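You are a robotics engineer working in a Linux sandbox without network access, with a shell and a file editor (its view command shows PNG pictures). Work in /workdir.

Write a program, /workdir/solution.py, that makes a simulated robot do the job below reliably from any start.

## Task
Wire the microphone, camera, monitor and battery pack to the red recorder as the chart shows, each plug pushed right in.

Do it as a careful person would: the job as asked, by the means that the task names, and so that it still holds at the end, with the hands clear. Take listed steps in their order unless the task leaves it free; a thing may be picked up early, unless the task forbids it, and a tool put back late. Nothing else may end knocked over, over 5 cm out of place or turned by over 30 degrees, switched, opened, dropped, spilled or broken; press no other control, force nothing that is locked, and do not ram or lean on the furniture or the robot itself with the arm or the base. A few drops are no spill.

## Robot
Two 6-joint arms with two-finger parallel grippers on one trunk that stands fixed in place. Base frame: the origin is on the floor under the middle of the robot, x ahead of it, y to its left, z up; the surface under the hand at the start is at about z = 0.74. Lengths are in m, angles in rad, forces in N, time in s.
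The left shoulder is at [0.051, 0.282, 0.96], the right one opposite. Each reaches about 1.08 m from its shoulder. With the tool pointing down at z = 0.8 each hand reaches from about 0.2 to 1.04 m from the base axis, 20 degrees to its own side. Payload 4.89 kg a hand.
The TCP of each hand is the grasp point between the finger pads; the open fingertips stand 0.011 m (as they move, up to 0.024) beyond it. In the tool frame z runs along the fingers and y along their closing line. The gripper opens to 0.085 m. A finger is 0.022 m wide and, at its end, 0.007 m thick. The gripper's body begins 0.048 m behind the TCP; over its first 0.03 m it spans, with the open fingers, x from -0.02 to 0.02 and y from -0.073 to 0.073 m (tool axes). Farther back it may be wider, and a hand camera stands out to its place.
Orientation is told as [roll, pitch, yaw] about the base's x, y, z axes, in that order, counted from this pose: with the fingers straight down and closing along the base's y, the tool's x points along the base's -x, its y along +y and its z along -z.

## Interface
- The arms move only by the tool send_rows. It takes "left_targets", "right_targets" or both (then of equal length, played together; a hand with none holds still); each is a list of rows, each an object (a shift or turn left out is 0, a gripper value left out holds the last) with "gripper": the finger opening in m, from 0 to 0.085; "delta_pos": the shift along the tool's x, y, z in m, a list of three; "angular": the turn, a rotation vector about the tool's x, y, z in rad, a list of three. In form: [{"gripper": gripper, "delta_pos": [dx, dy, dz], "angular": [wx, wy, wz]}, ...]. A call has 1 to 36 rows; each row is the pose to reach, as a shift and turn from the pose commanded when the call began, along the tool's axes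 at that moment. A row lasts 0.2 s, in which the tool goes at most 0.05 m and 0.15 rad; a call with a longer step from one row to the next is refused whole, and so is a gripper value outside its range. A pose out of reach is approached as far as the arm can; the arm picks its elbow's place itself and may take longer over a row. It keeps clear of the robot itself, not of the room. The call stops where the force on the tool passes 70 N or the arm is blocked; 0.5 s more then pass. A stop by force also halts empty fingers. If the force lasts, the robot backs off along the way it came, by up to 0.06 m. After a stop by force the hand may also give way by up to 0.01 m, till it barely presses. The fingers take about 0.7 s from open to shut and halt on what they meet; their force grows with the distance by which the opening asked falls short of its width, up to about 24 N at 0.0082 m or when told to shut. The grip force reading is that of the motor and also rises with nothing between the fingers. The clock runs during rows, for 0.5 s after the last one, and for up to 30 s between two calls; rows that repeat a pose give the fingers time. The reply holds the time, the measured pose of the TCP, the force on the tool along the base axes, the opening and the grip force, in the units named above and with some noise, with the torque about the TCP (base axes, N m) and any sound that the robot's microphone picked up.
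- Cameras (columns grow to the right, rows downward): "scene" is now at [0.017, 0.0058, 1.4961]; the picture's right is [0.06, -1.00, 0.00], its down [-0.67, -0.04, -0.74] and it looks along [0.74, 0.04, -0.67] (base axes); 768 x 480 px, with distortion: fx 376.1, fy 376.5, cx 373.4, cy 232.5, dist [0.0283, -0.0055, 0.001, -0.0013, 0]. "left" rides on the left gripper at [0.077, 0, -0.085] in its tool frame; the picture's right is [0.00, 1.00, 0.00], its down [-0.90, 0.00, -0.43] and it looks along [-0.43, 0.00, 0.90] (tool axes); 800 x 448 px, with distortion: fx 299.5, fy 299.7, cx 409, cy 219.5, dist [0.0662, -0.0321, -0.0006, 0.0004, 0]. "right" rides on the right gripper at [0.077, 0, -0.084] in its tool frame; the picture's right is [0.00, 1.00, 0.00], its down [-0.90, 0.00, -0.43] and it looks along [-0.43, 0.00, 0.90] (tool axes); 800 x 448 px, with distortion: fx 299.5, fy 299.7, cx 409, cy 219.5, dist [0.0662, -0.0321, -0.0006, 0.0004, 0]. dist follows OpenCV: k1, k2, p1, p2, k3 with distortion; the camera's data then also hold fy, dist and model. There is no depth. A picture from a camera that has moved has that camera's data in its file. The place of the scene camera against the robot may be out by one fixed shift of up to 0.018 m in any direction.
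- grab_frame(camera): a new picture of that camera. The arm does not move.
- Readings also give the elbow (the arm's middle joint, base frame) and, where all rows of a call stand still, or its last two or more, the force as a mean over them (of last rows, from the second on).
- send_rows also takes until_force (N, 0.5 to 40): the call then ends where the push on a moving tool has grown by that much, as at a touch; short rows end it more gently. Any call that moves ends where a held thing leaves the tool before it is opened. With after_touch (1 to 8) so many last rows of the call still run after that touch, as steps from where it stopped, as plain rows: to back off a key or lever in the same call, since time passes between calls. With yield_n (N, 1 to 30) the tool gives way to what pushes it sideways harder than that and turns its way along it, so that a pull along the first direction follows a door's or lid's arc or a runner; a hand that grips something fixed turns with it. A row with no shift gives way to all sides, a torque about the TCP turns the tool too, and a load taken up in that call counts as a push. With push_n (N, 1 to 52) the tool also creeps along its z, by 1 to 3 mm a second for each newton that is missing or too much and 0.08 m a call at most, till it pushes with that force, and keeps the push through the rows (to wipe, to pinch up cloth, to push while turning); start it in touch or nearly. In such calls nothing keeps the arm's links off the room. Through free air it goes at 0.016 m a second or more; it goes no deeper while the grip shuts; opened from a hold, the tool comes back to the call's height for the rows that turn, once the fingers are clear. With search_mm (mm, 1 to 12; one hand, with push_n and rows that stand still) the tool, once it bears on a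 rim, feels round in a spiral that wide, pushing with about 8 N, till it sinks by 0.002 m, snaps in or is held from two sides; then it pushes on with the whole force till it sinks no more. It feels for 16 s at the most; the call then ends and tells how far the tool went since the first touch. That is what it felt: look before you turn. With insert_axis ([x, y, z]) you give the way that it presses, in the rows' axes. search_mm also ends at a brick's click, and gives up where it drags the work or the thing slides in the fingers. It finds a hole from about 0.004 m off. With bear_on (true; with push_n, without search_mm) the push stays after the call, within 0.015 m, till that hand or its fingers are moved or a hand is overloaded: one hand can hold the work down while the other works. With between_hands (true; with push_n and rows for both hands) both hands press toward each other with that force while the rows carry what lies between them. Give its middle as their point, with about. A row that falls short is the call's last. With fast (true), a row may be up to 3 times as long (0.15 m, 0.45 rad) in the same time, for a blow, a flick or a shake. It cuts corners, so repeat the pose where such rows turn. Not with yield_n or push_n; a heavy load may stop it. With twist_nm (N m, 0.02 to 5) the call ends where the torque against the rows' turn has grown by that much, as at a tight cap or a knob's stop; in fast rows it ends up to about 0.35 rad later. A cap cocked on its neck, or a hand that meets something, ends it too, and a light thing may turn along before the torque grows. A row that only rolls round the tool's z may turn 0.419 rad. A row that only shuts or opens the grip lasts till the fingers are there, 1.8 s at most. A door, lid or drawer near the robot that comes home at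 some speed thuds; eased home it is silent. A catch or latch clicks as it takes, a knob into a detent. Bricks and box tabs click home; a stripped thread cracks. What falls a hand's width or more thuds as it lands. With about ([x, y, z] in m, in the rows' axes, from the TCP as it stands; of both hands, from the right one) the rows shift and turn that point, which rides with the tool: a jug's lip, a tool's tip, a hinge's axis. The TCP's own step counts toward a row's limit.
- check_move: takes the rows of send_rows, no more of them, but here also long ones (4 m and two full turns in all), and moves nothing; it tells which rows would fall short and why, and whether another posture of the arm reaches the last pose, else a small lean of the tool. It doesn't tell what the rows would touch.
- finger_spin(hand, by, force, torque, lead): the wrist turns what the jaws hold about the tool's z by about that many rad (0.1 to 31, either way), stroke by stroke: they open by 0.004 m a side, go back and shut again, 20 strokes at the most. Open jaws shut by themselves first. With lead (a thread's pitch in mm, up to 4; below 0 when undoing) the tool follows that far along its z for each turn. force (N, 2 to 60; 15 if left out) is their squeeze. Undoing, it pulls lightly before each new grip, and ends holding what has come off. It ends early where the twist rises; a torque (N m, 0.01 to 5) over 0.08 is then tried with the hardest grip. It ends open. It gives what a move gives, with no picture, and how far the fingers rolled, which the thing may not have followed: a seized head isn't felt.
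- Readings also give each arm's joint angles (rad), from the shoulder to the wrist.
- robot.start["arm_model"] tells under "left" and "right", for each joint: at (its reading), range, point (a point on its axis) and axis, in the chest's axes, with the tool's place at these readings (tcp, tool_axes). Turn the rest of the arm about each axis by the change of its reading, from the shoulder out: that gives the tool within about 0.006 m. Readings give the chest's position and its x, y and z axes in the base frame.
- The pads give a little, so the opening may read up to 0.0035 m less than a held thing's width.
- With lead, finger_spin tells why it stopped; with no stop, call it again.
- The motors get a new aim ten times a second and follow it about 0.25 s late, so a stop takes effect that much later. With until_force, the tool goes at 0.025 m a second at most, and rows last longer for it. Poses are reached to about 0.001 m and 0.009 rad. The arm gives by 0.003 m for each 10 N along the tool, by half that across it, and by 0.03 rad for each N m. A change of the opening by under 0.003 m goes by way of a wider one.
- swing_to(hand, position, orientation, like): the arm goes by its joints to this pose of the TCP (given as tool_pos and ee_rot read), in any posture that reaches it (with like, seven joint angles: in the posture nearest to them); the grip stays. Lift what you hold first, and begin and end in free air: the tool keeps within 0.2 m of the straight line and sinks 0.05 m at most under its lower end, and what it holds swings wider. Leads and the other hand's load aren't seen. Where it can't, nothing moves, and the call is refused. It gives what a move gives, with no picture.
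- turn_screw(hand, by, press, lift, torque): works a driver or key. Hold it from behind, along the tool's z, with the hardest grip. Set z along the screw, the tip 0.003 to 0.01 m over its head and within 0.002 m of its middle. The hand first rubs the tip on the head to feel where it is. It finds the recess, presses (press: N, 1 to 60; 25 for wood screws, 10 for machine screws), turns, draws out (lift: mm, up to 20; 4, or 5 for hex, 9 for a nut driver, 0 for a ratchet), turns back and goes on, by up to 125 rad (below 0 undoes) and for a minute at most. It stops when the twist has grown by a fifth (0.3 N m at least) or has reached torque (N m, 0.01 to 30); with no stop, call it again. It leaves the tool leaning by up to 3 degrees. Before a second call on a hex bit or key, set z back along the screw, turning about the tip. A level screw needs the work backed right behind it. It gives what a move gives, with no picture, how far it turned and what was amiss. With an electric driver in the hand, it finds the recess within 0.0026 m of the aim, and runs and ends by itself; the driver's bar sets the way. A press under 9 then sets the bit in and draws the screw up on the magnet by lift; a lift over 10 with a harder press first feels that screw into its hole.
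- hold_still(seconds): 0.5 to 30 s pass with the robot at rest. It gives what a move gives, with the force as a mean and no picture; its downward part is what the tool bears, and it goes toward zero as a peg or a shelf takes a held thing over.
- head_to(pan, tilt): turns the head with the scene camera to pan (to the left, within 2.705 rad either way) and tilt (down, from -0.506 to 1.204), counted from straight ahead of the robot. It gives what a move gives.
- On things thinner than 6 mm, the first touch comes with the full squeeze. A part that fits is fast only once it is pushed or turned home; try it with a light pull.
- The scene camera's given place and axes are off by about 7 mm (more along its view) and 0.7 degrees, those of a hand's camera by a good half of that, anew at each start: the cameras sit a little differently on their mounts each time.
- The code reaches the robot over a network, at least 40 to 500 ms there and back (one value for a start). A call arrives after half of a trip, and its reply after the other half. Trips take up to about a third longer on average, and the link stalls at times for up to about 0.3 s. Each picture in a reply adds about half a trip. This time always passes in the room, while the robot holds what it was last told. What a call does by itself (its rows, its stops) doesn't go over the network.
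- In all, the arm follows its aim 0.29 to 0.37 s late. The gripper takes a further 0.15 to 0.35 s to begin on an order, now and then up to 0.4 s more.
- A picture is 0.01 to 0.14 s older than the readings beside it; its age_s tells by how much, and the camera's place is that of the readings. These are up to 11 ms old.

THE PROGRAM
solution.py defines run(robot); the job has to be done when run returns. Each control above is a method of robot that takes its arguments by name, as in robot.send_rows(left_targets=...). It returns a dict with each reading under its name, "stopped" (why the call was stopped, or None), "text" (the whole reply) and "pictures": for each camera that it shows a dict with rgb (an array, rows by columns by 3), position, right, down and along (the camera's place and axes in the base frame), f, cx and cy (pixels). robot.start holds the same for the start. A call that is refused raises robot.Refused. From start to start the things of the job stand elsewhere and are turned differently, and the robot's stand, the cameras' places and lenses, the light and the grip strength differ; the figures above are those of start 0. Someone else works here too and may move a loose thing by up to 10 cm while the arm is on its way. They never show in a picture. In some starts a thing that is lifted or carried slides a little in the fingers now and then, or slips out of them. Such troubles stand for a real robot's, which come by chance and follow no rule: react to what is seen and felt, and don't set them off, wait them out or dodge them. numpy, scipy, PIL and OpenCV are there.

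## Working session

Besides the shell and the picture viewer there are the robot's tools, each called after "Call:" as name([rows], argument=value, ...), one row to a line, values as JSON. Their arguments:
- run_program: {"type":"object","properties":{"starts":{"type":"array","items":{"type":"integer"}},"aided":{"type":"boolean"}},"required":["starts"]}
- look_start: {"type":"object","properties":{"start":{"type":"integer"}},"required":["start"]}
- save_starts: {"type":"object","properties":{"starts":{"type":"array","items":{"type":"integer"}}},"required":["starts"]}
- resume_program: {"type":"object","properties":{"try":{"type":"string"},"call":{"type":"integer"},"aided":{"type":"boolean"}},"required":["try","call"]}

Start 0 reads:
clock: 0.0
left_tool_pos: [0.6528, 0.2483, 1.0691]
left_ee_rot: [0.0, 0.0, 0.0]
left_ft_force: [0.5, 0.0, -0.2]
left_ft_torque: [0.03, -0.01, 0.02]
left_gripper_width: 0.0851
left_grasp_force: 0.0
left_joint angles: [0.063, 0.274, 0.0, 1.447, 1.719, 1.571, 0.063]
left_elbow: [0.1699, 0.4077, 1.3692]
right_tool_pos: [0.5793, -0.2145, 1.0395]
right_ee_rot: [0.0, 0.0, 0.0]
right_ft_force: [-0.5, -0.1, 0.0]
right_ft_torque: [0.02, 0.01, -0.04]
right_gripper_width: 0.0851
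right_grasp_force: 0.0
right_joint angles: [0.134, 0.148, 0.0, 1.677, 1.826, 1.571, 0.134]
right_elbow: [0.1193, -0.4036, 1.3781]
chest position: [-0.0002, -0.0001, 0.9599]
chest axes: [[1.0, 0.0, 0.0], [0.0, 1.0, 0.0], [0.0, 0.0, 1.0]]
head pan, tilt: [0.058, 0.731]
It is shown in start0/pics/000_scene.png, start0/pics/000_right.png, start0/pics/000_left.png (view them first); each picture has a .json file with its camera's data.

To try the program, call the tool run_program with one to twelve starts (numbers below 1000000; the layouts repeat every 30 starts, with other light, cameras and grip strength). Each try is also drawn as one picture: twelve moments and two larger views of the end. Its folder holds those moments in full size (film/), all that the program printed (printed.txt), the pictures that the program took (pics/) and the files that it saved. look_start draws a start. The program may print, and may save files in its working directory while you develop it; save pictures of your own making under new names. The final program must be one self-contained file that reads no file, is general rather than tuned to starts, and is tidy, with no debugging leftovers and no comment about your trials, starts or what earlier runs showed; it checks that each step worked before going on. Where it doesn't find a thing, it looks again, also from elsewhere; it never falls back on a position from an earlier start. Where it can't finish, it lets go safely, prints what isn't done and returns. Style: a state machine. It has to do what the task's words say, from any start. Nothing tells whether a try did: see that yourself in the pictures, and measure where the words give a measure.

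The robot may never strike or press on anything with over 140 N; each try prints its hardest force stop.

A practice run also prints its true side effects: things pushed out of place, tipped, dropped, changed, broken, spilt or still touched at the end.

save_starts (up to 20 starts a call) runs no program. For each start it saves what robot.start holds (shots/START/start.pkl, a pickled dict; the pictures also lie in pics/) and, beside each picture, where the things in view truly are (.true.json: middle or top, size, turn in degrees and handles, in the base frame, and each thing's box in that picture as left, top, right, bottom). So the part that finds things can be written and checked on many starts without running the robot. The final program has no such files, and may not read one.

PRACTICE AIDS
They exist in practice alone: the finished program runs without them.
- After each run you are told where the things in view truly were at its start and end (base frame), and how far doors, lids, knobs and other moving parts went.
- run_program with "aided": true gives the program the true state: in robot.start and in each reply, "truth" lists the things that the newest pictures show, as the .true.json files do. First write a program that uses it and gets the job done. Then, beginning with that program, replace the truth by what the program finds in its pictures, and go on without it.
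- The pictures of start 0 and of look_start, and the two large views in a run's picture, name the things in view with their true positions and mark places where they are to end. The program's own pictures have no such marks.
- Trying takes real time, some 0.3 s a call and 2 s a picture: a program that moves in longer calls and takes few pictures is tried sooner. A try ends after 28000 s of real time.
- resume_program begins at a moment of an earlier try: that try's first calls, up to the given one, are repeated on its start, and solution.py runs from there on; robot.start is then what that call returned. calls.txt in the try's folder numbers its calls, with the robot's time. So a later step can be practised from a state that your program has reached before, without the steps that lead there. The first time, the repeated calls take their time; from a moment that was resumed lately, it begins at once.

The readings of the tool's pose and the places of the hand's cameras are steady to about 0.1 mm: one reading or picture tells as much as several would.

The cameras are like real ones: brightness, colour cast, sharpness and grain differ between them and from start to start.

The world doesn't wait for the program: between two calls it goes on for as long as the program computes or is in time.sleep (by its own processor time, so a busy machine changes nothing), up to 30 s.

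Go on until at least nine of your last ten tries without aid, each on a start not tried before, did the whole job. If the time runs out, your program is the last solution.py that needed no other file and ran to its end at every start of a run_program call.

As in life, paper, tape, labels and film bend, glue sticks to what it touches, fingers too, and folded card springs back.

```bash
cd /workdir; ls -laR . | head -50; for f in start0/pics/*.json; do echo $f; cat $f; echo; done; nproc; free -g; python3 -c "import cv2, numpy, scipy; print(cv2.__version__, numpy.__version__, scipy.__version__)"; pip list 2>/dev/null
```

```text
.:
total 16
drwxr-xr-x  4 agent agent 4096 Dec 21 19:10 .
drwxr-xr-x 22 root  root  4096 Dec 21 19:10 ..
drwxr-xr-x  2 agent agent 4096 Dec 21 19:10 pics
drwxr-xr-x  3 agent agent 4096 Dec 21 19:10 start0

./pics:
total 8
drwxr-xr-x 2 agent agent 4096 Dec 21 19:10 .
drwxr-xr-x 4 agent agent 4096 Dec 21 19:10 ..

./start0:
total 12
drwxr-xr-x 3 agent agent 4096 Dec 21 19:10 .
drwxr-xr-x 4 agent agent 4096 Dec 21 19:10 ..
drwxr-xr-x 2 agent agent 4096 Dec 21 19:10 pics

./start0/pics:
total 1392
drwxr-xr-x 2 agent agent   4096 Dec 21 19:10 .
drwxr-xr-x 3 agent agent   4096 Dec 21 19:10 ..
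-rw-r--r-- 1 agent agent    276 Jan  1  1970 000_left.json
-rw-r--r-- 1 agent agent 473806 Jan  1  1970 000_left.png
-rw-r--r-- 1 agent agent    277 Jan  1  1970 000_right.json
-rw-r--r-- 1 agent agent 438395 Jan  1  1970 000_right.png
-rw-r--r-- 1 agent agent    275 Jan  1  1970 000_scene.json
-rw-r--r-- 1 agent agent 485154 Jan  1  1970 000_scene.png
start0/pics/000_left.json
{"position": [0.5754, 0.2478, 1.1532], "right": [0.0012, 1.0, -0.0013], "down": [0.9026, -0.0005, 0.4304], "along": [0.4304, -0.0016, -0.9026], "f": 299.5, "cx": 409.0, "cy": 219.5, "fy": 299.7, "dist": [0.0662, -0.0321, -0.0006, 0.0004, 0], "model": "radial", "age_s": 0.026}
start0/pics/000_right.json
{"position": [0.5026, -0.2158, 1.1239], "right": [0.0009, 1.0, -0.0013], "down": [0.9027, -0.0003, 0.4303], "along": [0.4303, -0.0016, -0.9027], "f": 299.5, "cx": 409.0, "cy": 219.5, "fy": 299.7, "dist": [0.0662, -0.0321, -0.0006, 0.0004, 0], "model": "radial", "age_s": 0.036}
start0/pics/000_scene.json
{"position": [0.017, 0.0058, 1.4961], "right": [0.0571, -0.9984, 0.0], "down": [-0.6668, -0.0381, -0.7443], "along": [0.7431, 0.0425, -0.6679], "f": 376.1, "cx": 373.4, "cy": 232.5, "fy": 376.5, "dist": [0.0283, -0.0055, 0.001, -0.0013, 0], "model": "radial", "age_s": 0.037}
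2
               total        used        free      shared  buff/cache   available
Mem:               3           0           3           0           0           3
Swap:              0           0           0
4.12.0 2.3.5 1.16.1
```

View /workdir/start0/pics/000_scene.png

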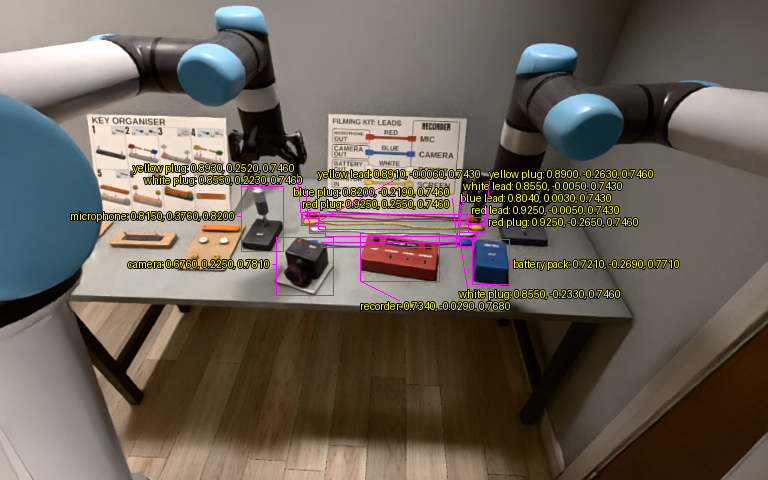

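View /workdir/start0/pics/000_right.png

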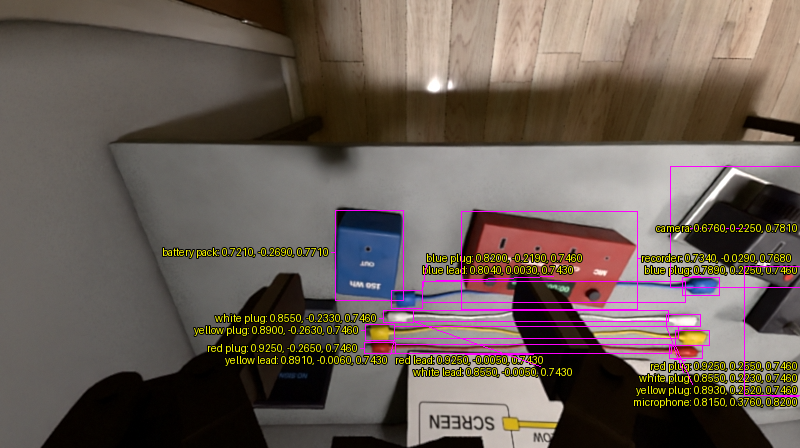

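View /workdir/start0/pics/000_left.png

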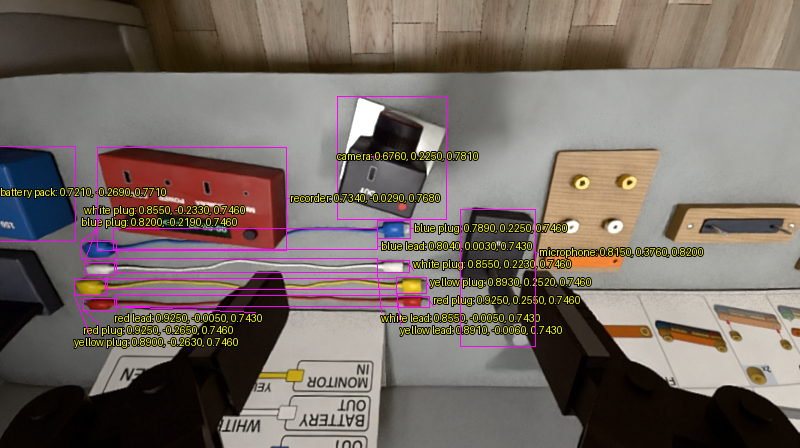

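Call:
save_starts(starts=[0,1,2,3,4,5,6,7,8,9,10,11,12,13,14,15,16,17,18,19])

```text
shots/0: start.pkl, pics/000_scene.true.json, pics/000_right.true.json, pics/000_left.true.json
shots/1: start.pkl, pics/000_scene.true.json, pics/000_right.true.json, pics/000_left.true.json
shots/2: start.pkl, pics/000_scene.true.json, pics/000_right.true.json, pics/000_left.true.json
shots/3: start.pkl, pics/000_scene.true.json, pics/000_right.true.json, pics/000_left.true.json
shots/4: start.pkl, pics/000_scene.true.json, pics/000_right.true.json, pics/000_left.true.json
shots/5: start.pkl, pics/000_scene.true.json, pics/000_right.true.json, pics/000_left.true.json
shots/6: start.pkl, pics/000_scene.true.json, pics/000_right.true.json, pics/000_left.true.json
shots/7: start.pkl, pics/000_scene.true.json, pics/000_right.true.json, pics/000_left.true.json
shots/8: start.pkl, pics/000_scene.true.json, pics/000_right.true.json, pics/000_left.true.json
shots/9: start.pkl, pics/000_scene.true.json, pics/000_right.true.json, pics/000_left.true.json
shots/10: start.pkl, pics/000_scene.true.json, pics/000_right.true.json, pics/000_left.true.json
shots/11: start.pkl, pics/000_scene.true.json, pics/000_right.true.json, pics/000_left.true.json
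shots/12: start.pkl, pics/000_scene.true.json, pics/000_right.true.json, pics/000_left.true.json
shots/13: start.pkl, pics/000_scene.true.json, pics/000_right.true.json, pics/000_left.true.json
shots/14: start.pkl, pics/000_scene.true.json, pics/000_right.true.json, pics/000_left.true.json
shots/15: start.pkl, pics/000_scene.true.json, pics/000_right.true.json, pics/000_left.true.json
shots/16: start.pkl, pics/000_scene.true.json, pics/000_right.true.json, pics/000_left.true.json
shots/17: start.pkl, pics/000_scene.true.json, pics/000_right.true.json, pics/000_left.true.json
shots/18: start.pkl, pics/000_scene.true.json, pics/000_right.true.json, pics/000_left.true.json
shots/19: start.pkl, pics/000_scene.true.json, pics/000_right.true.json, pics/000_left.true.json
```

Call:
look_start(start=1)

```text
clock: 0.0
left_tool_pos: [0.6611, 0.2999, 1.0038]
left_ee_rot: [0.0, 0.0, 0.0]
left_ft_force: [0.3, 0.3, 0.5]
left_ft_torque: [-0.01, -0.02, -0.03]
left_gripper_width: 0.0854
left_grasp_force: 0.1
left_joint angles: [-0.023, 0.298, 0.0, 1.585, 1.883, 1.571, -0.023]
left_elbow: [0.1825, 0.4148, 1.3659]
right_tool_pos: [0.5913, -0.2243, 1.0631]
right_ee_rot: [0.0, 0.0, 0.0]
right_ft_force: [-0.1, 0.2, 0.3]
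right_ft_torque: [-0.02, 0.0, -0.02]
right_gripper_width: 0.0852
right_grasp_force: 0.1
right_joint angles: [0.113, 0.155, 0.0, 1.607, 1.763, 1.571, 0.113]
right_elbow: [0.1229, -0.407, 1.3793]
chest position: [-0.0001, 0.0001, 0.9601]
chest axes: [[1.0, 0.0, 0.0], [0.0, 1.0, 0.0], [0.0, 0.0, 1.0]]
head pan, tilt: [-0.108, 0.75]
pictures: runs/002_start1/pics/000_scene.png, runs/002_start1/pics/000_right.png, runs/002_start1/pics/000_left.png
```

```bash
cd /workdir; ls -R shots/0; cat shots/0/pics/000_scene.true.json; echo; python3 -c "
import pickle
d=pickle.load(open('shots/0/start.pkl','rb'))
for k,v in d.items():
    if k=='pictures':
        for c,p in v.items(): print(c,{a:(b if a!='rgb' else b.shape) for a,b in p.items()})
    else: print(k,repr(v))
"; python3 --version; python3 -c "import pkgutil; print([m.name for m in pkgutil.iter_modules() if not m.name.startswith('_')])"; which gcc g++ cc
```

```text
shots/0:
pics
start.pkl

shots/0/pics:
000_left.json
000_left.png
000_left.true.json
000_right.json
000_right.png
000_right.true.json
000_scene.json
000_scene.png
000_scene.true.json
{"time_s": 0.0, "things": [{"name": "red lead", "centre": [0.925, -0.005, 0.743], "corners": [[0.925, 0.23, 0.746], [0.925, 0.23, 0.746], [0.925, -0.24, 0.746], [0.925, -0.24, 0.746]], "top_z": 0.746, "box": [319, 214, 467, 221]}, {"name": "red plug", "centre": [0.925, 0.255, 0.746], "size": [0.013, 0.013, 0.054], "yaw": 0.0, "tilt": 90, "foot_top_z": [0.74, 0.753], "box": [302, 212, 319, 218]}, {"name": "red plug", "centre": [0.925, -0.265, 0.746], "size": [0.013, 0.013, 0.054], "yaw": 0.0, "tilt": 90, "foot_top_z": [0.74, 0.753], "box": [466, 217, 484, 224]}, {"name": "blue lead", "centre": [0.804, 0.003, 0.743], "corners": [[0.79, 0.203, 0.746], [0.79, 0.203, 0.746], [0.819, -0.196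, 0.746], [0.819, -0.196, 0.746]], "top_z": 0.746, "box": [321, 242, 456, 247]}, {"name": "blue plug", "centre": [0.789, 0.225, 0.746], "size": [0.021, 0.013, 0.049], "yaw": 4.0, "tilt": 90, "foot_top_z": [0.74, 0.753]}, {"name": "blue plug", "centre": [0.82, -0.219, 0.746], "size": [0.021, 0.013, 0.049], "yaw": 4.0, "tilt": 90, "foot_top_z": [0.74, 0.753], "box": [456, 238, 473, 246]}, {"name": "white lead", "centre": [0.855, -0.005, 0.743], "corners": [[0.855, 0.2, 0.746], [0.855, 0.2, 0.746], [0.855, -0.21, 0.746], [0.855, -0.21, 0.746]], "top_z": 0.746, "box": [325, 229, 459, 236]}, {"name": "white plug", "centre": [0.855, 0.223, 0.746], "size": [0.013, 0.013, 0.05], "yaw": 0.0, "tilt": 90, "foot_top_z": [0.74, 0.753], "box": [309, 226, 325, 233]}, {"name": "white plug", "centre": [0.855, -0.233, 0.746], "size": [0.013, 0.013, 0.05], "yaw": 0.0, "tilt": 90, "foot_top_z": [0.74, 0.753], "box": [459, 232, 476, 238]}, {"name": "yellow lead", "centre": [0.891, -0.006, 0.743], "corners": [[0.893, 0.229, 0.746], [0.893, 0.229, 0.746], [0.89, -0.241, 0.746], [0.89, -0.241, 0.746]], "top_z": 0.746, "box": [318, 221, 468, 229]}, {"name": "yellow plug", "centre": [0.893, 0.252, 0.746], "size": [0.021, 0.013, 0.049], "yaw": 0.0, "tilt": 90, "foot_top_z": [0.74, 0.753], "box": [301, 218, 318, 225]}, {"name": "yellow plug", "centre": [0.89, -0.263, 0.746], "size": [0.021, 0.013, 0.049], "yaw": 0.0, "tilt": 90, "foot_top_z": [0.74, 0.753], "box": [468, 224, 485, 232]}, {"name": "camera", "centre": [0.676, 0.225, 0.781], "size": [0.116, 0.11, 0.082], "yaw": -109.0, "tilt": 0, "foot_top_z": [0.74, 0.822], "box": [276, 237, 333, 295]}, {"name": "battery pack", "centre": [0.721, -0.269, 0.771], "size": [0.08, 0.104, 0.062], "yaw": -97.0, "tilt": 0, "foot_top_z": [0.74, 0.802], "box":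 [472, 239, 509, 284]}, {"name": "microphone", "centre": [0.815, 0.376, 0.82], "size": [0.084, 0.11, 0.16], "yaw": -97.0, "tilt": 0, "foot_top_z": [0.74, 0.9], "box": [241, 186, 283, 251]}, {"name": "recorder", "centre": [0.734, -0.029, 0.768], "size": [0.2, 0.104, 0.054], "yaw": -99.0, "tilt": 1, "foot_top_z": [0.74, 0.795], "box": [360, 233, 439, 281]}]}
stopped None
text 'clock: 0.0\nleft_tool_pos: [0.6528, 0.2483, 1.0691]\nleft_ee_rot: [0.0, 0.0, 0.0]\nleft_ft_force: [0.5, 0.0, -0.2]\nleft_ft_torque: [0.03, -0.01, 0.02]\nleft_gripper_width: 0.0851\nleft_grasp_force: 0.0\nleft_joint angles: [0.063, 0.274, 0.0, 1.447, 1.719, 1.571, 0.063]\nleft_elbow: [0.1699, 0.4077, 1.3692]\nright_tool_pos: [0.5793, -0.2145, 1.0395]\nright_ee_rot: [0.0, 0.0, 0.0]\nright_ft_force: [-0.5, -0.1, 0.0]\nright_ft_torque: [0.02, 0.01, -0.04]\nright_gripper_width: 0.0851\nright_grasp_force: 0.0\nright_joint angles: [0.134, 0.148, 0.0, 1.677, 1.826, 1.571, 0.134]\nright_elbow: [0.1193, -0.4036, 1.3781]\nchest position: [-0.0002, -0.0001, 0.9599]\nchest axes: [[1.0, 0.0, 0.0], [0.0, 1.0, 0.0], [0.0, 0.0, 1.0]]\nhead pan, tilt: [0.058, 0.731]'
clock 0.0
left_tool_pos [0.6528, 0.2483, 1.0691]
left_ee_rot [0.0, 0.0, 0.0]
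left_ft_force [0.5, 0.0, -0.2]
left_ft_torque [0.03, -0.01, 0.02]
left_gripper_width 0.0851
left_grasp_force 0.0
left_joint angles [0.063, 0.274, 0.0, 1.447, 1.719, 1.571, 0.063]
left_elbow [0.1699, 0.4077, 1.3692]
right_tool_pos [0.5793, -0.2145, 1.0395]
right_ee_rot [0.0, 0.0, 0.0]
right_ft_force [-0.5, -0.1, 0.0]
right_ft_torque [0.02, 0.01, -0.04]
right_gripper_width 0.0851
right_grasp_force 0.0
right_joint angles [0.134, 0.148, 0.0, 1.677, 1.826, 1.571, 0.134]
right_elbow [0.1193, -0.4036, 1.3781]
chest position [-0.0002, -0.0001, 0.9599]
chest axes [[1.0, 0.0, 0.0], [0.0, 1.0, 0.0], [0.0, 0.0, 1.0]]
head pan, tilt [0.058, 0.731]
scene {'position': array([0.017 , 0.0058, 1.4961]), 'right': array([ 0.0571, -0.9984,  0.    ]), 'down': array([-0.6668, -0.0381, -0.7443]), 'along': array([ 0.7431,  0.0425, -0.6679]), 'f': 376.1, 'cx': 373.4, 'cy': 232.5, 'fy': 376.5, 'dist': array([ 0.0283, -0.0055,  0.001 , -0.0013,  0.    ]), 'model': 'radial', 'age_s': 0.037, 'rgb': (480, 768, 3)}
right {'position': array([ 0.5026, -0.2158,  1.1239]), 'right': array([ 9.0e-04,  1.0e+00, -1.3e-03]), 'down': array([ 9.027e-01, -3.000e-04,  4.303e-01]), 'along': array([ 0.4303, -0.0016, -0.9027]), 'f': 299.5, 'cx': 409.0, 'cy': 219.5, 'fy': 299.7, 'dist': array([ 0.0662, -0.0321, -0.0006,  0.0004,  0.    ]), 'model': 'radial', 'age_s': 0.036, 'rgb': (448, 800, 3)}
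left {'position': array([0.5754, 0.2478, 1.1532]), 'right': array([ 0.0012,  1.    , -0.0013]), 'down': array([ 9.026e-01, -5.000e-04,  4.304e-01]), 'along': array([ 0.4304, -0.0016, -0.9026]), 'f': 299.5, 'cx': 409.0, 'cy': 219.5, 'fy': 299.7, 'dist': array([ 0.0662, -0.0321, -0.0006,  0.0004,  0.    ]), 'model': 'radial', 'age_s': 0.026, 'rgb': (448, 800, 3)}
arm_model {'left': {'at': [0.06318, 0.27332, 0.0, 1.44618, 1.7195, 1.5708, 0.06318], 'range': [[-2.96706, 2.96706], [-1.65806, 1.95477], [0.0, 0.0], [0.03491, 2.86234], [-1.15192, 4.76475], [-2.96706, 2.96706], [-3.05433, 3.05433]], 'point': [[0.06, 0.42, 0.0], [0.0513, 0.2823, 0.0], [0.0513, 0.2823, 0.0], [0.174, 0.4058, 0.4092], [0.5609, 0.3813, 0.3511], [0.5529, 0.2545, 0.3511], [0.6527, 0.2482, 0.2511]], 'axis': [[0.0, 0.0, -1.0], [0.0632, 0.998, 0.0], [0.0, 0.0, 0.0], [0.0632, 0.998, 0.0], [-0.0632, -0.998, 0.0], [0.998, -0.0632, 0.0001], [-0.0001, 0.0, 1.0]], 'slides': [False, False, False, False, False, False, False], 'tcp': [0.6527, 0.2482, 0.1091], 'tool_axes': [[-1.0, 0.0, -0.0001], [0.0, 1.0, 0.0], [0.0001, 0.0, -1.0]]}, 'right': {'at': [0.13439, 0.14818, 0.0, 1.67691, 1.82527, 1.5708, 0.13456], 'range': [[-2.96706, 2.96706], [-1.65806, 1.95477], [0.0, 0.0], [0.03491, 2.86234], [-1.15192, 4.76475], [-2.96706, 2.96706], [-3.05433, 3.05433]], 'point': [[0.06, -0.42, 0.0], [0.0415, -0.2832, 0.0], [0.0415, -0.2832, 0.0], [0.1213, -0.4047, 0.4203], [0.4972, -0.3538, 0.3217], [0.4802, -0.2279, 0.3217], [0.5793, -0.2145, 0.2217]], 'axis': [[0.0, 0.0, 1.0], [-0.134, 0.991, 0.0], [0.0, 0.0, 0.0], [-0.134, 0.991, 0.0], [0.134, -0.991, 0.0], [-0.991, -0.134, 0.0], [0.0, 0.0, -1.0]], 'slides': [False, False, False, False, False, False, False], 'tcp': [0.5793, -0.2145, 0.0797], 'tool_axes': [[-1.0, 0.0, 0.0], [0.0,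 1.0, 0.0], [0.0, 0.0, -1.0]]}}
Python 3.13.15
['cv2', 'robot_link', 'abc', 'antigravity', 'argparse', 'ast', 'asyncio', 'base64', 'bdb', 'bisect', 'bz2', 'cProfile', 'calendar', 'cmd', 'code', 'codecs', 'codeop', 'collections', 'colorsys', 'compileall', 'concurrent', 'configparser', 'contextlib', 'contextvars', 'copy', 'copyreg', 'csv', 'ctypes', 'curses', 'dataclasses', 'datetime', 'dbm', 'decimal', 'difflib', 'dis', 'doctest', 'email', 'encodings', 'ensurepip', 'enum', 'filecmp', 'fileinput', 'fnmatch', 'fractions', 'ftplib', 'functools', 'genericpath', 'getopt', 'getpass', 'gettext', 'glob', 'graphlib', 'gzip', 'hashlib', 'heapq', 'hmac', 'html', 'http', 'idlelib', 'imaplib', 'importlib', 'inspect', 'io', 'ipaddress', 'json', 'keyword', 'linecache', 'locale', 'logging', 'lzma', 'mailbox', 'mimetypes', 'modulefinder', 'multiprocessing', 'netrc', 'ntpath', 'nturl2path', 'numbers', 'opcode', 'operator', 'optparse', 'os', 'pathlib', 'pdb', 'pickle', 'pickletools', 'pkgutil', 'platform', 'plistlib', 'poplib', 'posixpath', 'pprint', 'profile', 'pstats', 'pty', 'py_compile', 'pyclbr', 'pydoc', 'pydoc_data', 'queue', 'quopri', 'random', 're', 'reprlib', 'rlcompleter', 'runpy', 'sched', 'secrets', 'selectors', 'shelve', 'shlex', 'shutil', 'signal', 'site', 'smtplib', 'socket', 'socketserver', 'sqlite3', 'sre_compile', 'sre_constants', 'sre_parse', 'ssl', 'stat', 'statistics', 'string', 'stringprep', 'struct', 'subprocess', 'symtable', 'sysconfig', 'tabnanny', 'tarfile', 'tempfile', 'test', 'textwrap', 'this', 'threading', 'timeit', 'tkinter', 'token', 'tokenize', 'tomllib', 'trace', 'traceback', 'tracemalloc', 'tty', 'turtle', 'turtledemo', 'types', 'typing', 'unittest', 'urllib', 'uuid', 'venv', 'warnings', 'wave', 'weakref', 'webbrowser', 'wsgiref', 'xml', 'xmlrpc', 'zipapp',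 'zipfile', 'zipimport', 'zoneinfo', 'array', 'binascii', 'cmath', 'fcntl', 'grp', 'math', 'mmap', 'pyexpat', 'readline', 'resource', 'select', 'syslog', 'termios', 'unicodedata', 'xxlimited', 'xxlimited_35', 'xxsubtype', 'zlib', 'OpenGL', 'PIL', 'absl', 'etils', 'fsspec', 'glfw', 'importlib_resources', 'mujoco', 'numpy', 'scipy', 'typing_extensions', 'zipp']which: no gcc in (/usr/local/sbin:/usr/local/bin:/usr/sbin:/usr/bin:/sbin:/bin)
which: no g++ in (/usr/local/sbin:/usr/local/bin:/usr/sbin:/usr/bin:/sbin:/bin)
which: no cc in (/usr/local/sbin:/usr/local/bin:/usr/sbin:/usr/bin:/sbin:/bin)
```

View /workdir/runs/002_start1/pics/000_scene.png

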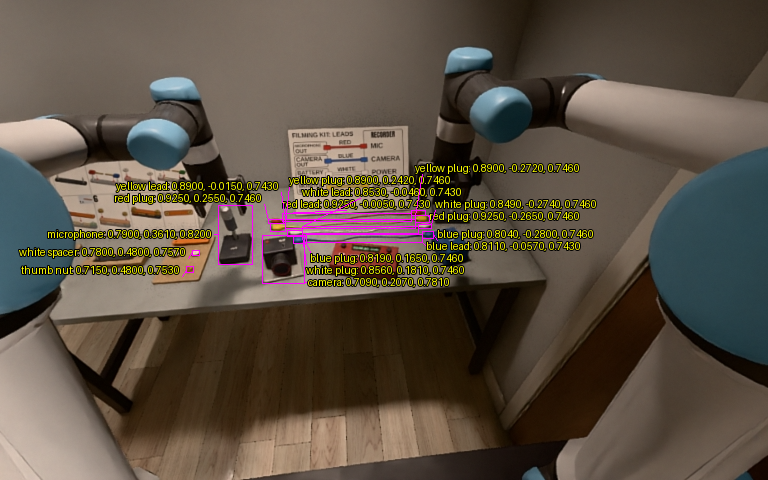

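Call:
save_starts(starts=[20,21,22,23,24,25,26,27,28,29])

```text
shots/20: start.pkl, pics/000_scene.true.json, pics/000_right.true.json, pics/000_left.true.json
shots/21: start.pkl, pics/000_scene.true.json, pics/000_right.true.json, pics/000_left.true.json
shots/22: start.pkl, pics/000_scene.true.json, pics/000_right.true.json, pics/000_left.true.json
shots/23: start.pkl, pics/000_scene.true.json, pics/000_right.true.json, pics/000_left.true.json
shots/24: start.pkl, pics/000_scene.true.json, pics/000_right.true.json, pics/000_left.true.json
shots/25: start.pkl, pics/000_scene.true.json, pics/000_right.true.json, pics/000_left.true.json
shots/26: start.pkl, pics/000_scene.true.json, pics/000_right.true.json, pics/000_left.true.json
shots/27: start.pkl, pics/000_scene.true.json, pics/000_right.true.json, pics/000_left.true.json
shots/28: start.pkl, pics/000_scene.true.json, pics/000_right.true.json, pics/000_left.true.json
shots/29: start.pkl, pics/000_scene.true.json, pics/000_right.true.json, pics/000_left.true.json
```

```bash
cd /workdir; mkdir -p dev view; cat > dev/tab.py <<'E'
import json,pickle,glob
for s in range(30):
    T={}
    for c in ['scene','left','right']:
        for t in json.load(open(f'shots/{s}/pics/000_{c}.true.json'))['things']:
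            T[(t['name'],round(t['centre'][1],1) if 'plug' in t['name'] else 0)]=t
    print('start',s)
    for k in sorted(T):
        t=T[k]
        if 'lead' in k[0]: continue
        print('   ',t['name'],t['centre'],t.get('size'),t.get('yaw'),t.get('tilt'),t.get('foot_top_z'))
E
python3 dev/tab.py | head -150
python3 - <<'E'
import pickle,cv2,numpy as np
for g in range(3):
    ims=[]
    for s in range(g*10,g*10+10):
        d=pickle.load(open(f'/workdir/shots/{s}/start.pkl','rb'))
        im=d['pictures']['scene']['rgb'][90:330,140:640,::-1].copy()
        im=cv2.resize(im,None,fx=1.6,fy=1.6,interpolation=cv2.INTER_CUBIC)
        cv2.putText(im,str(s),(5,25),0,1,(0,255,0),2)
        ims.append(im)
    cv2.imwrite(f'/workdir/view/m{g}.png',np.vstack([np.hstack(ims[i:i+2]) for i in range(0,10,2)]))
E
```

```text
start 0
    battery pack [0.721, -0.269, 0.771] [0.08, 0.104, 0.062] -97.0 0 [0.74, 0.802]
    blue plug [0.82, -0.219, 0.746] [0.021, 0.013, 0.049] 4.0 90 [0.74, 0.753]
    blue plug [0.789, 0.225, 0.746] [0.021, 0.013, 0.049] 4.0 90 [0.74, 0.753]
    camera [0.676, 0.225, 0.781] [0.116, 0.11, 0.082] -109.0 0 [0.74, 0.822]
    microphone [0.815, 0.376, 0.82] [0.084, 0.11, 0.16] -97.0 0 [0.74, 0.9]
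    recorder [0.734, -0.029, 0.768] [0.2, 0.104, 0.054] -99.0 1 [0.74, 0.795]
    red plug [0.925, -0.265, 0.746] [0.013, 0.013, 0.054] 0.0 90 [0.74, 0.753]
    red plug [0.925, 0.255, 0.746] [0.013, 0.013, 0.054] 0.0 90 [0.74, 0.753]
    white plug [0.855, -0.233, 0.746] [0.013, 0.013, 0.05] 0.0 90 [0.74, 0.753]
    white plug [0.855, 0.223, 0.746] [0.013, 0.013, 0.05] 0.0 90 [0.74, 0.753]
    yellow plug [0.89, -0.263, 0.746] [0.021, 0.013, 0.049] 0.0 90 [0.74, 0.753]
    yellow plug [0.893, 0.252, 0.746] [0.021, 0.013, 0.049] 0.0 90 [0.74, 0.753]
start 1
    blue plug [0.804, -0.28, 0.746] [0.021, 0.013, 0.049] -2.0 90 [0.74, 0.753]
    blue plug [0.819, 0.165, 0.746] [0.021, 0.013, 0.049] -2.0 90 [0.74, 0.753]
    camera [0.709, 0.207, 0.781] [0.116, 0.11, 0.082] -81.0 0 [0.74, 0.822]
    microphone [0.79, 0.361, 0.82] [0.084, 0.11, 0.16] -85.0 0 [0.74, 0.9]
    red plug [0.925, -0.265, 0.746] [0.013, 0.013, 0.054] 0.0 90 [0.74, 0.753]
    red plug [0.925, 0.255, 0.746] [0.013, 0.013, 0.054] 0.0 90 [0.74, 0.753]
    thumb nut [0.715, 0.48, 0.753] [0.018, 0.018, 0.01] -90.0 0 [0.748, 0.758]
    white plug [0.849, -0.274, 0.746] [0.013, 0.013, 0.05] -1.0 90 [0.74, 0.753]
    white plug [0.856, 0.181, 0.746] [0.013, 0.013, 0.05] -1.0 90 [0.74, 0.753]
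    white spacer [0.78, 0.48, 0.757] [0.02, 0.02, 0.003] -90.0 0 [0.756, 0.759]
    yellow plug [0.89, -0.272, 0.746] [0.021, 0.013, 0.049] 0.0 90 [0.74, 0.753]
    yellow plug [0.89, 0.242, 0.746] [0.021, 0.013, 0.049] 0.0 90 [0.74, 0.753]
start 2
    battery pack [0.727, -0.373, 0.771] [0.08, 0.104, 0.062] -85.0 0 [0.74, 0.802]
    blue plug [0.81, -0.353, 0.746] [0.021, 0.013, 0.049] -1.0 90 [0.74, 0.753]
    blue plug [0.817, 0.092, 0.746] [0.021, 0.013, 0.049] -1.0 90 [0.74, 0.753]
    camera [0.706, 0.127, 0.781] [0.116, 0.11, 0.082] -115.0 0 [0.74, 0.822]
    microphone [0.86, 0.257, 0.82] [0.084, 0.11, 0.16] -98.0 0 [0.74, 0.9]
    red plug [0.993, -0.373, 0.746] [0.013, 0.013, 0.054] 5.0 90 [0.74, 0.753]
    red plug [0.942, 0.143, 0.746] [0.013, 0.013, 0.054] -1.0 90 [0.74, 0.753]
    thumb nut [0.715, 0.38, 0.753] [0.018, 0.018, 0.01] -90.0 0 [0.748, 0.758]
    white plug [0.855, -0.333, 0.746] [0.013, 0.013, 0.05] 0.0 90 [0.74, 0.753]
    white plug [0.855, 0.123, 0.746] [0.013, 0.013, 0.05] 0.0 90 [0.74, 0.753]
    yellow plug [0.887, -0.387, 0.746] [0.021, 0.013, 0.049] 0.0 90 [0.74, 0.753]
    yellow plug [0.889, 0.128, 0.746] [0.021, 0.013, 0.049] 0.0 90 [0.74, 0.753]
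start 3
    battery pack [0.72, -0.383, 0.771] [0.08, 0.104, 0.062] -55.0 0 [0.74, 0.802]
    blue plug [0.82, -0.347, 0.746] [0.021, 0.013, 0.049] 0.0 90 [0.74, 0.753]
    blue plug [0.82, 0.097, 0.746] [0.021, 0.013, 0.049] 0.0 90 [0.74, 0.753]
    camera [0.721, 0.158, 0.781] [0.116, 0.11, 0.082] -103.0 0 [0.74, 0.822]
    microphone [0.873, 0.267, 0.82] [0.084, 0.11, 0.16] -96.0 0 [0.74, 0.9]
    red plug [0.904, -0.282, 0.746] [0.013, 0.013, 0.054] -6.0 90 [0.74, 0.753]
    red plug [0.961, 0.234, 0.746] [0.013, 0.013, 0.054] -6.0 90 [0.74, 0.753]
    thumb nut [0.715, 0.38, 0.753] [0.018, 0.018, 0.01] -90.0 0 [0.748, 0.758]
    white plug [0.855, -0.333, 0.746] [0.013, 0.013, 0.05] 0.0 90 [0.74, 0.753]
    white plug [0.855, 0.123, 0.746] [0.013, 0.013, 0.05] 0.0 90 [0.74, 0.753]
    yellow plug [0.89, -0.372, 0.746] [0.021, 0.013, 0.049] 0.0 90 [0.74, 0.753]
    yellow plug [0.89, 0.142, 0.746] [0.021, 0.013, 0.049] 0.0 90 [0.74, 0.753]
start 4
    battery pack [0.734, -0.329, 0.771] [0.08, 0.104, 0.062] -96.0 0 [0.74, 0.802]
    blue plug [0.87, -0.212, 0.746] [0.021, 0.013, 0.049] 5.0 90 [0.74, 0.753]
    blue plug [0.862, 0.231, 0.746] [0.021, 0.013, 0.049] 1.0 90 [0.74, 0.753]
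    camera [0.754, 0.277, 0.781] [0.116, 0.11, 0.082] -72.0 0 [0.74, 0.822]
    recorder [0.783, -0.012, 0.767] [0.2, 0.104, 0.054] -92.0 0 [0.74, 0.794]
    red plug [0.974, -0.274, 0.746] [0.013, 0.013, 0.054] -3.0 90 [0.74, 0.753]
    red plug [1.007, 0.245, 0.747] [0.013, 0.013, 0.054] -10.0 93 [0.74, 0.755]
    white plug [0.837, -0.295, 0.746] [0.013, 0.013, 0.05] -2.0 90 [0.74, 0.753]
    white plug [0.896, 0.15, 0.746] [0.013, 0.013, 0.05] -27.0 90 [0.74, 0.753]
    yellow plug [0.94, -0.272, 0.746] [0.021, 0.013, 0.049] 0.0 90 [0.74, 0.753]
    yellow plug [0.94, 0.242, 0.746] [0.021, 0.013, 0.049] 0.0 90 [0.74, 0.753]
start 5
    battery pack [0.692, -0.273, 0.771] [0.08, 0.104, 0.062] -100.0 0 [0.74, 0.802]
    blue plug [0.82, -0.247, 0.746] [0.021, 0.013, 0.049] 0.0 90 [0.74, 0.753]
    blue plug [0.82, 0.197, 0.746] [0.021, 0.013, 0.049] 0.0 90 [0.74, 0.753]
    camera [0.721, 0.22, 0.781] [0.116, 0.11, 0.082] -83.0 0 [0.74, 0.822]
    monitor [0.872, -0.377, 0.795] [0.124, 0.11, 0.11] -87.0 0 [0.74, 0.85]
    recorder [0.699, -0.048, 0.767] [0.2, 0.104, 0.054] -99.0 0 [0.74, 0.794]
    red plug [0.925, -0.265, 0.746] [0.013, 0.013, 0.054] 0.0 90 [0.74, 0.753]
    red plug [0.925, 0.255, 0.746] [0.013, 0.013, 0.054] 0.0 90 [0.74, 0.753]
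    white plug [0.855, -0.233, 0.746] [0.013, 0.013, 0.05] 0.0 90 [0.74, 0.753]
    white plug [0.855, 0.223, 0.746] [0.013, 0.013, 0.05] 0.0 90 [0.74, 0.753]
    yellow plug [0.89, -0.272, 0.746] [0.021, 0.013, 0.049] 0.0 90 [0.74, 0.753]
    yellow plug [0.89, 0.242, 0.746] [0.021, 0.013, 0.049] 0.0 90 [0.74, 0.753]
start 6
    battery pack [0.715, -0.424, 0.771] [0.08, 0.104, 0.062] -84.0 0 [0.74, 0.802]
    blue plug [0.687, -0.322, 0.746] [0.021, 0.013, 0.049] -12.0 90 [0.74, 0.753]
    blue plug [0.782, 0.113, 0.746] [0.021, 0.013, 0.049] -12.0 90 [0.74, 0.753]
    camera [0.671, 0.191, 0.781] [0.116, 0.11, 0.082] -101.0 0 [0.74, 0.822]
    microphone [0.829, 0.244, 0.82] [0.084, 0.11, 0.16] -92.0 0 [0.74, 0.9]
    recorder [0.698, -0.117, 0.768] [0.2, 0.104, 0.054] -88.0 1 [0.74, 0.797]
    red plug [0.955, -0.362, 0.746] [0.013, 0.013, 0.054] 1.0 90 [0.74, 0.753]
    red plug [0.943, 0.155, 0.747] [0.013, 0.013, 0.054] 7.0 88 [0.74, 0.754]
    white plug [0.86, -0.302, 0.746] [0.013, 0.013, 0.05] 2.0 90 [0.74, 0.753]
    white plug [0.843, 0.153, 0.746] [0.013, 0.013, 0.05] 2.0 90 [0.74, 0.753]
    yellow plug [0.89, -0.372, 0.746] [0.021, 0.013, 0.049] 0.0 90 [0.74, 0.753]
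    yellow plug [0.89, 0.142, 0.746] [0.021, 0.013, 0.049] 0.0 90 [0.74, 0.753]
start 7
    blue plug [0.92, -0.347, 0.746] [0.021, 0.013, 0.049] 0.0 90 [0.74, 0.753]
    red plug [1.002, -0.284, 0.746] [0.013, 0.013, 0.054] 1.0 90 [0.74, 0.753]
    red plug [0.983, 0.233, 0.746] [0.013, 0.013, 0.054] 2.0 90 [0.74, 0.753]
    white plug [0.955, -0.333, 0.746] [0.013, 0.013, 0.05] 0.0 90 [0.74, 0.753]
    yellow plug [0.99, -0.372, 0.746] [0.021, 0.013, 0.049] -1.0 90 [0.74, 0.753]
    yellow plug [1.002, 0.144, 0.746] [0.021, 0.013, 0.049] -3.0 90 [0.74, 0.753]
start 8
    blue plug [0.825, -0.39, 0.747] [0.021, 0.013, 0.049] -13.0 91 [0.74, 0.753]
    blue plug [0.922, 0.044, 0.746] [0.021, 0.013, 0.049] -9.0 90 [0.74, 0.753]
    camera [0.768, 0.13, 0.781] [0.116, 0.11, 0.082] -85.0 0 [0.74, 0.822]
    microphone [0.844, 0.27, 0.82] [0.084, 0.11, 0.16] -107.0 0 [0.74, 0.9]
    red plug [0.957, -0.371, 0.746] [0.013, 0.013, 0.054] -5.0 90 [0.74, 0.753]
    red plug [1.004, 0.147, 0.746] [0.013, 0.013, 0.054] -5.0 90 [0.74, 0.753]
    thumb nut [0.815, 0.43, 0.753] [0.018, 0.018, 0.01] -90.0 0 [0.748, 0.758]
    white plug [0.917, -0.333, 0.746] [0.013, 0.013, 0.05] -3.0 90 [0.74, 0.753]
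    white plug [0.939, 0.121, 0.746] [0.013, 0.013, 0.05] 1.0 90 [0.74, 0.753]
    white spacer [0.88, 0.43, 0.757] [0.02, 0.02, 0.003] -90.0 0 [0.756, 0.759]
    yellow plug [0.993, -0.207, 0.747] [0.021, 0.013, 0.049] 8.0 90 [0.74, 0.753]
    yellow plug [0.976, 0.307, 0.746] [0.021, 0.013, 0.049] 0.0 90 [0.74, 0.753]
start 9
    battery pack [0.682, -0.198, 0.771] [0.08, 0.104, 0.062] -98.0 0 [0.74, 0.802]
    blue plug [0.818, -0.189, 0.746] [0.021, 0.013, 0.049] -1.0 90 [0.74, 0.753]
    blue plug [0.822, 0.256, 0.746] [0.021, 0.013, 0.049] 0.0 90 [0.74, 0.753]
    camera [0.679, 0.236, 0.781] [0.116, 0.11, 0.082] -112.0 0 [0.74, 0.822]
    monitor [0.877, -0.387, 0.795] [0.124, 0.11, 0.11] -81.0 0 [0.74, 0.85]
    recorder [0.727, -0.023, 0.767] [0.2, 0.104, 0.054] -96.0 0 [0.74, 0.794]
    red plug [0.974, -0.266, 0.747] [0.013, 0.013, 0.054] 4.0 90 [0.74, 0.754]
    red plug [0.941, 0.254, 0.746] [0.013, 0.013, 0.054] 4.0 90 [0.74, 0.753]
    white plug [0.855, -0.233, 0.746] [0.013, 0.013, 0.05] 0.0 90 [0.74, 0.753]
    white plug [0.855, 0.223, 0.746] [0.013, 0.013, 0.05] 0.0 90 [0.74, 0.753]
    yellow plug [0.89, -0.272, 0.746] [0.021, 0.013, 0.049] 0.0 90 [0.74, 0.753]
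    yellow plug [0.89, 0.242, 0.746] [0.021, 0.013, 0.049] 0.0 90 [0.74, 0.753]
start 10
    battery pack [0.707, -0.288, 0.771] [0.08, 0.104, 0.062] -108.0 0 [0.74, 0.802]
    blue plug [0.806, -0.284, 0.746] [0.021, 0.013, 0.049] -1.0 90 [0.74, 0.753]
    blue plug [0.811, 0.162, 0.746] [0.021, 0.013, 0.049] 0.0 90 [0.74, 0.753]
    camera [0.717, 0.289, 0.781] [0.116, 0.11, 0.082] -92.0 0 [0.74, 0.822]
    recorder [0.723, -0.016, 0.767] [0.2, 0.104, 0.054] -90.0 0 [0.74, 0.794]
    red plug [0.925, -0.265, 0.746] [0.013, 0.013, 0.054] 0.0 90 [0.74, 0.753]
    red plug [0.925, 0.255, 0.746] [0.013, 0.013, 0.054] 0.0 90 [0.74, 0.753]
    thumb nut [0.715, 0.48, 0.753] [0.018, 0.018, 0.01] -90.0 0 [0.748, 0.758]
    white plug [0.799, -0.143, 0.746] [0.013, 0.013, 0.05] 0.0 90 [0.74, 0.753]
    white spacer [0.78, 0.48, 0.757] [0.02, 0.02, 0.003] -90.0 0 [0.756, 0.759]
    yellow plug [0.889, -0.269, 0.746] [0.021, 0.013, 0.049] 0.0 90 [0.74, 0.753]
    yellow plug [0.889, 0.246, 0.746] [0.021, 0.013, 0.049] 0.0 90 [0.74, 0.753]
start 11
    battery pack [0.794, -0.275, 0.771] [0.08, 0.104, 0.062] -117.0 0 [0.74, 0.802]
    blue plug [0.894, -0.248, 0.746] [0.021, 0.013, 0.049] -3.0 90 [0.74, 0.753]
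    blue plug [0.918, 0.196, 0.746] [0.021, 0.013, 0.049] -3.0 90 [0.74, 0.753]
    camera [0.785, 0.139, 0.781] [0.116, 0.11, 0.082] -72.0 0 [0.74, 0.822]
    recorder [0.831, -0.089, 0.767] [0.2, 0.104, 0.054] -98.0 0 [0.74, 0.794]
    red plug [1.085, -0.339, 0.746] [0.013, 0.013, 0.054] 4.0 90 [0.74, 0.753]
    red plug [1.052, 0.18, 0.746] [0.013, 0.013, 0.054] 5.0 90 [0.74, 0.753]
    white plug [0.945, -0.255, 0.746] [0.013, 0.013, 0.05] -1.0 90 [0.74, 0.753]
    white plug [0.952, 0.2, 0.746] [0.013, 0.013, 0.05] -1.0 90 [0.74, 0.753]
    yellow plug [0.989, -0.324, 0.746] [0.021, 0.013, 0.049] 0.0 90 [0.74, 0.753]
    yellow plug [0.992, 0.191, 0.746] [0.021, 0.013, 0.049] 0.0 90 [0.74, 0.753]
start 12
    battery pack [0.672, -0.216, 0.771] [0.08, 0.104, 0.062] -73.0 0 [0.74, 0.802]Traceback (most recent call last):
  File "/workdir/dev/tab.py", line 11, in <module>
    print('   ',t['name'],t['centre'],t.get('size'),t.get('yaw'),t.get('tilt'),t.get('foot_top_z'))
    ~~~~~^^^^^^^^^^^^^^^^^^^^^^^^^^^^^^^^^^^^^^^^^^^^^^^^^^^^^^^^^^^^^^^^^^^^^^^^^^^^^^^^^^^^^^^^^^
BrokenPipeError: [Errno 32] Broken pipe
```

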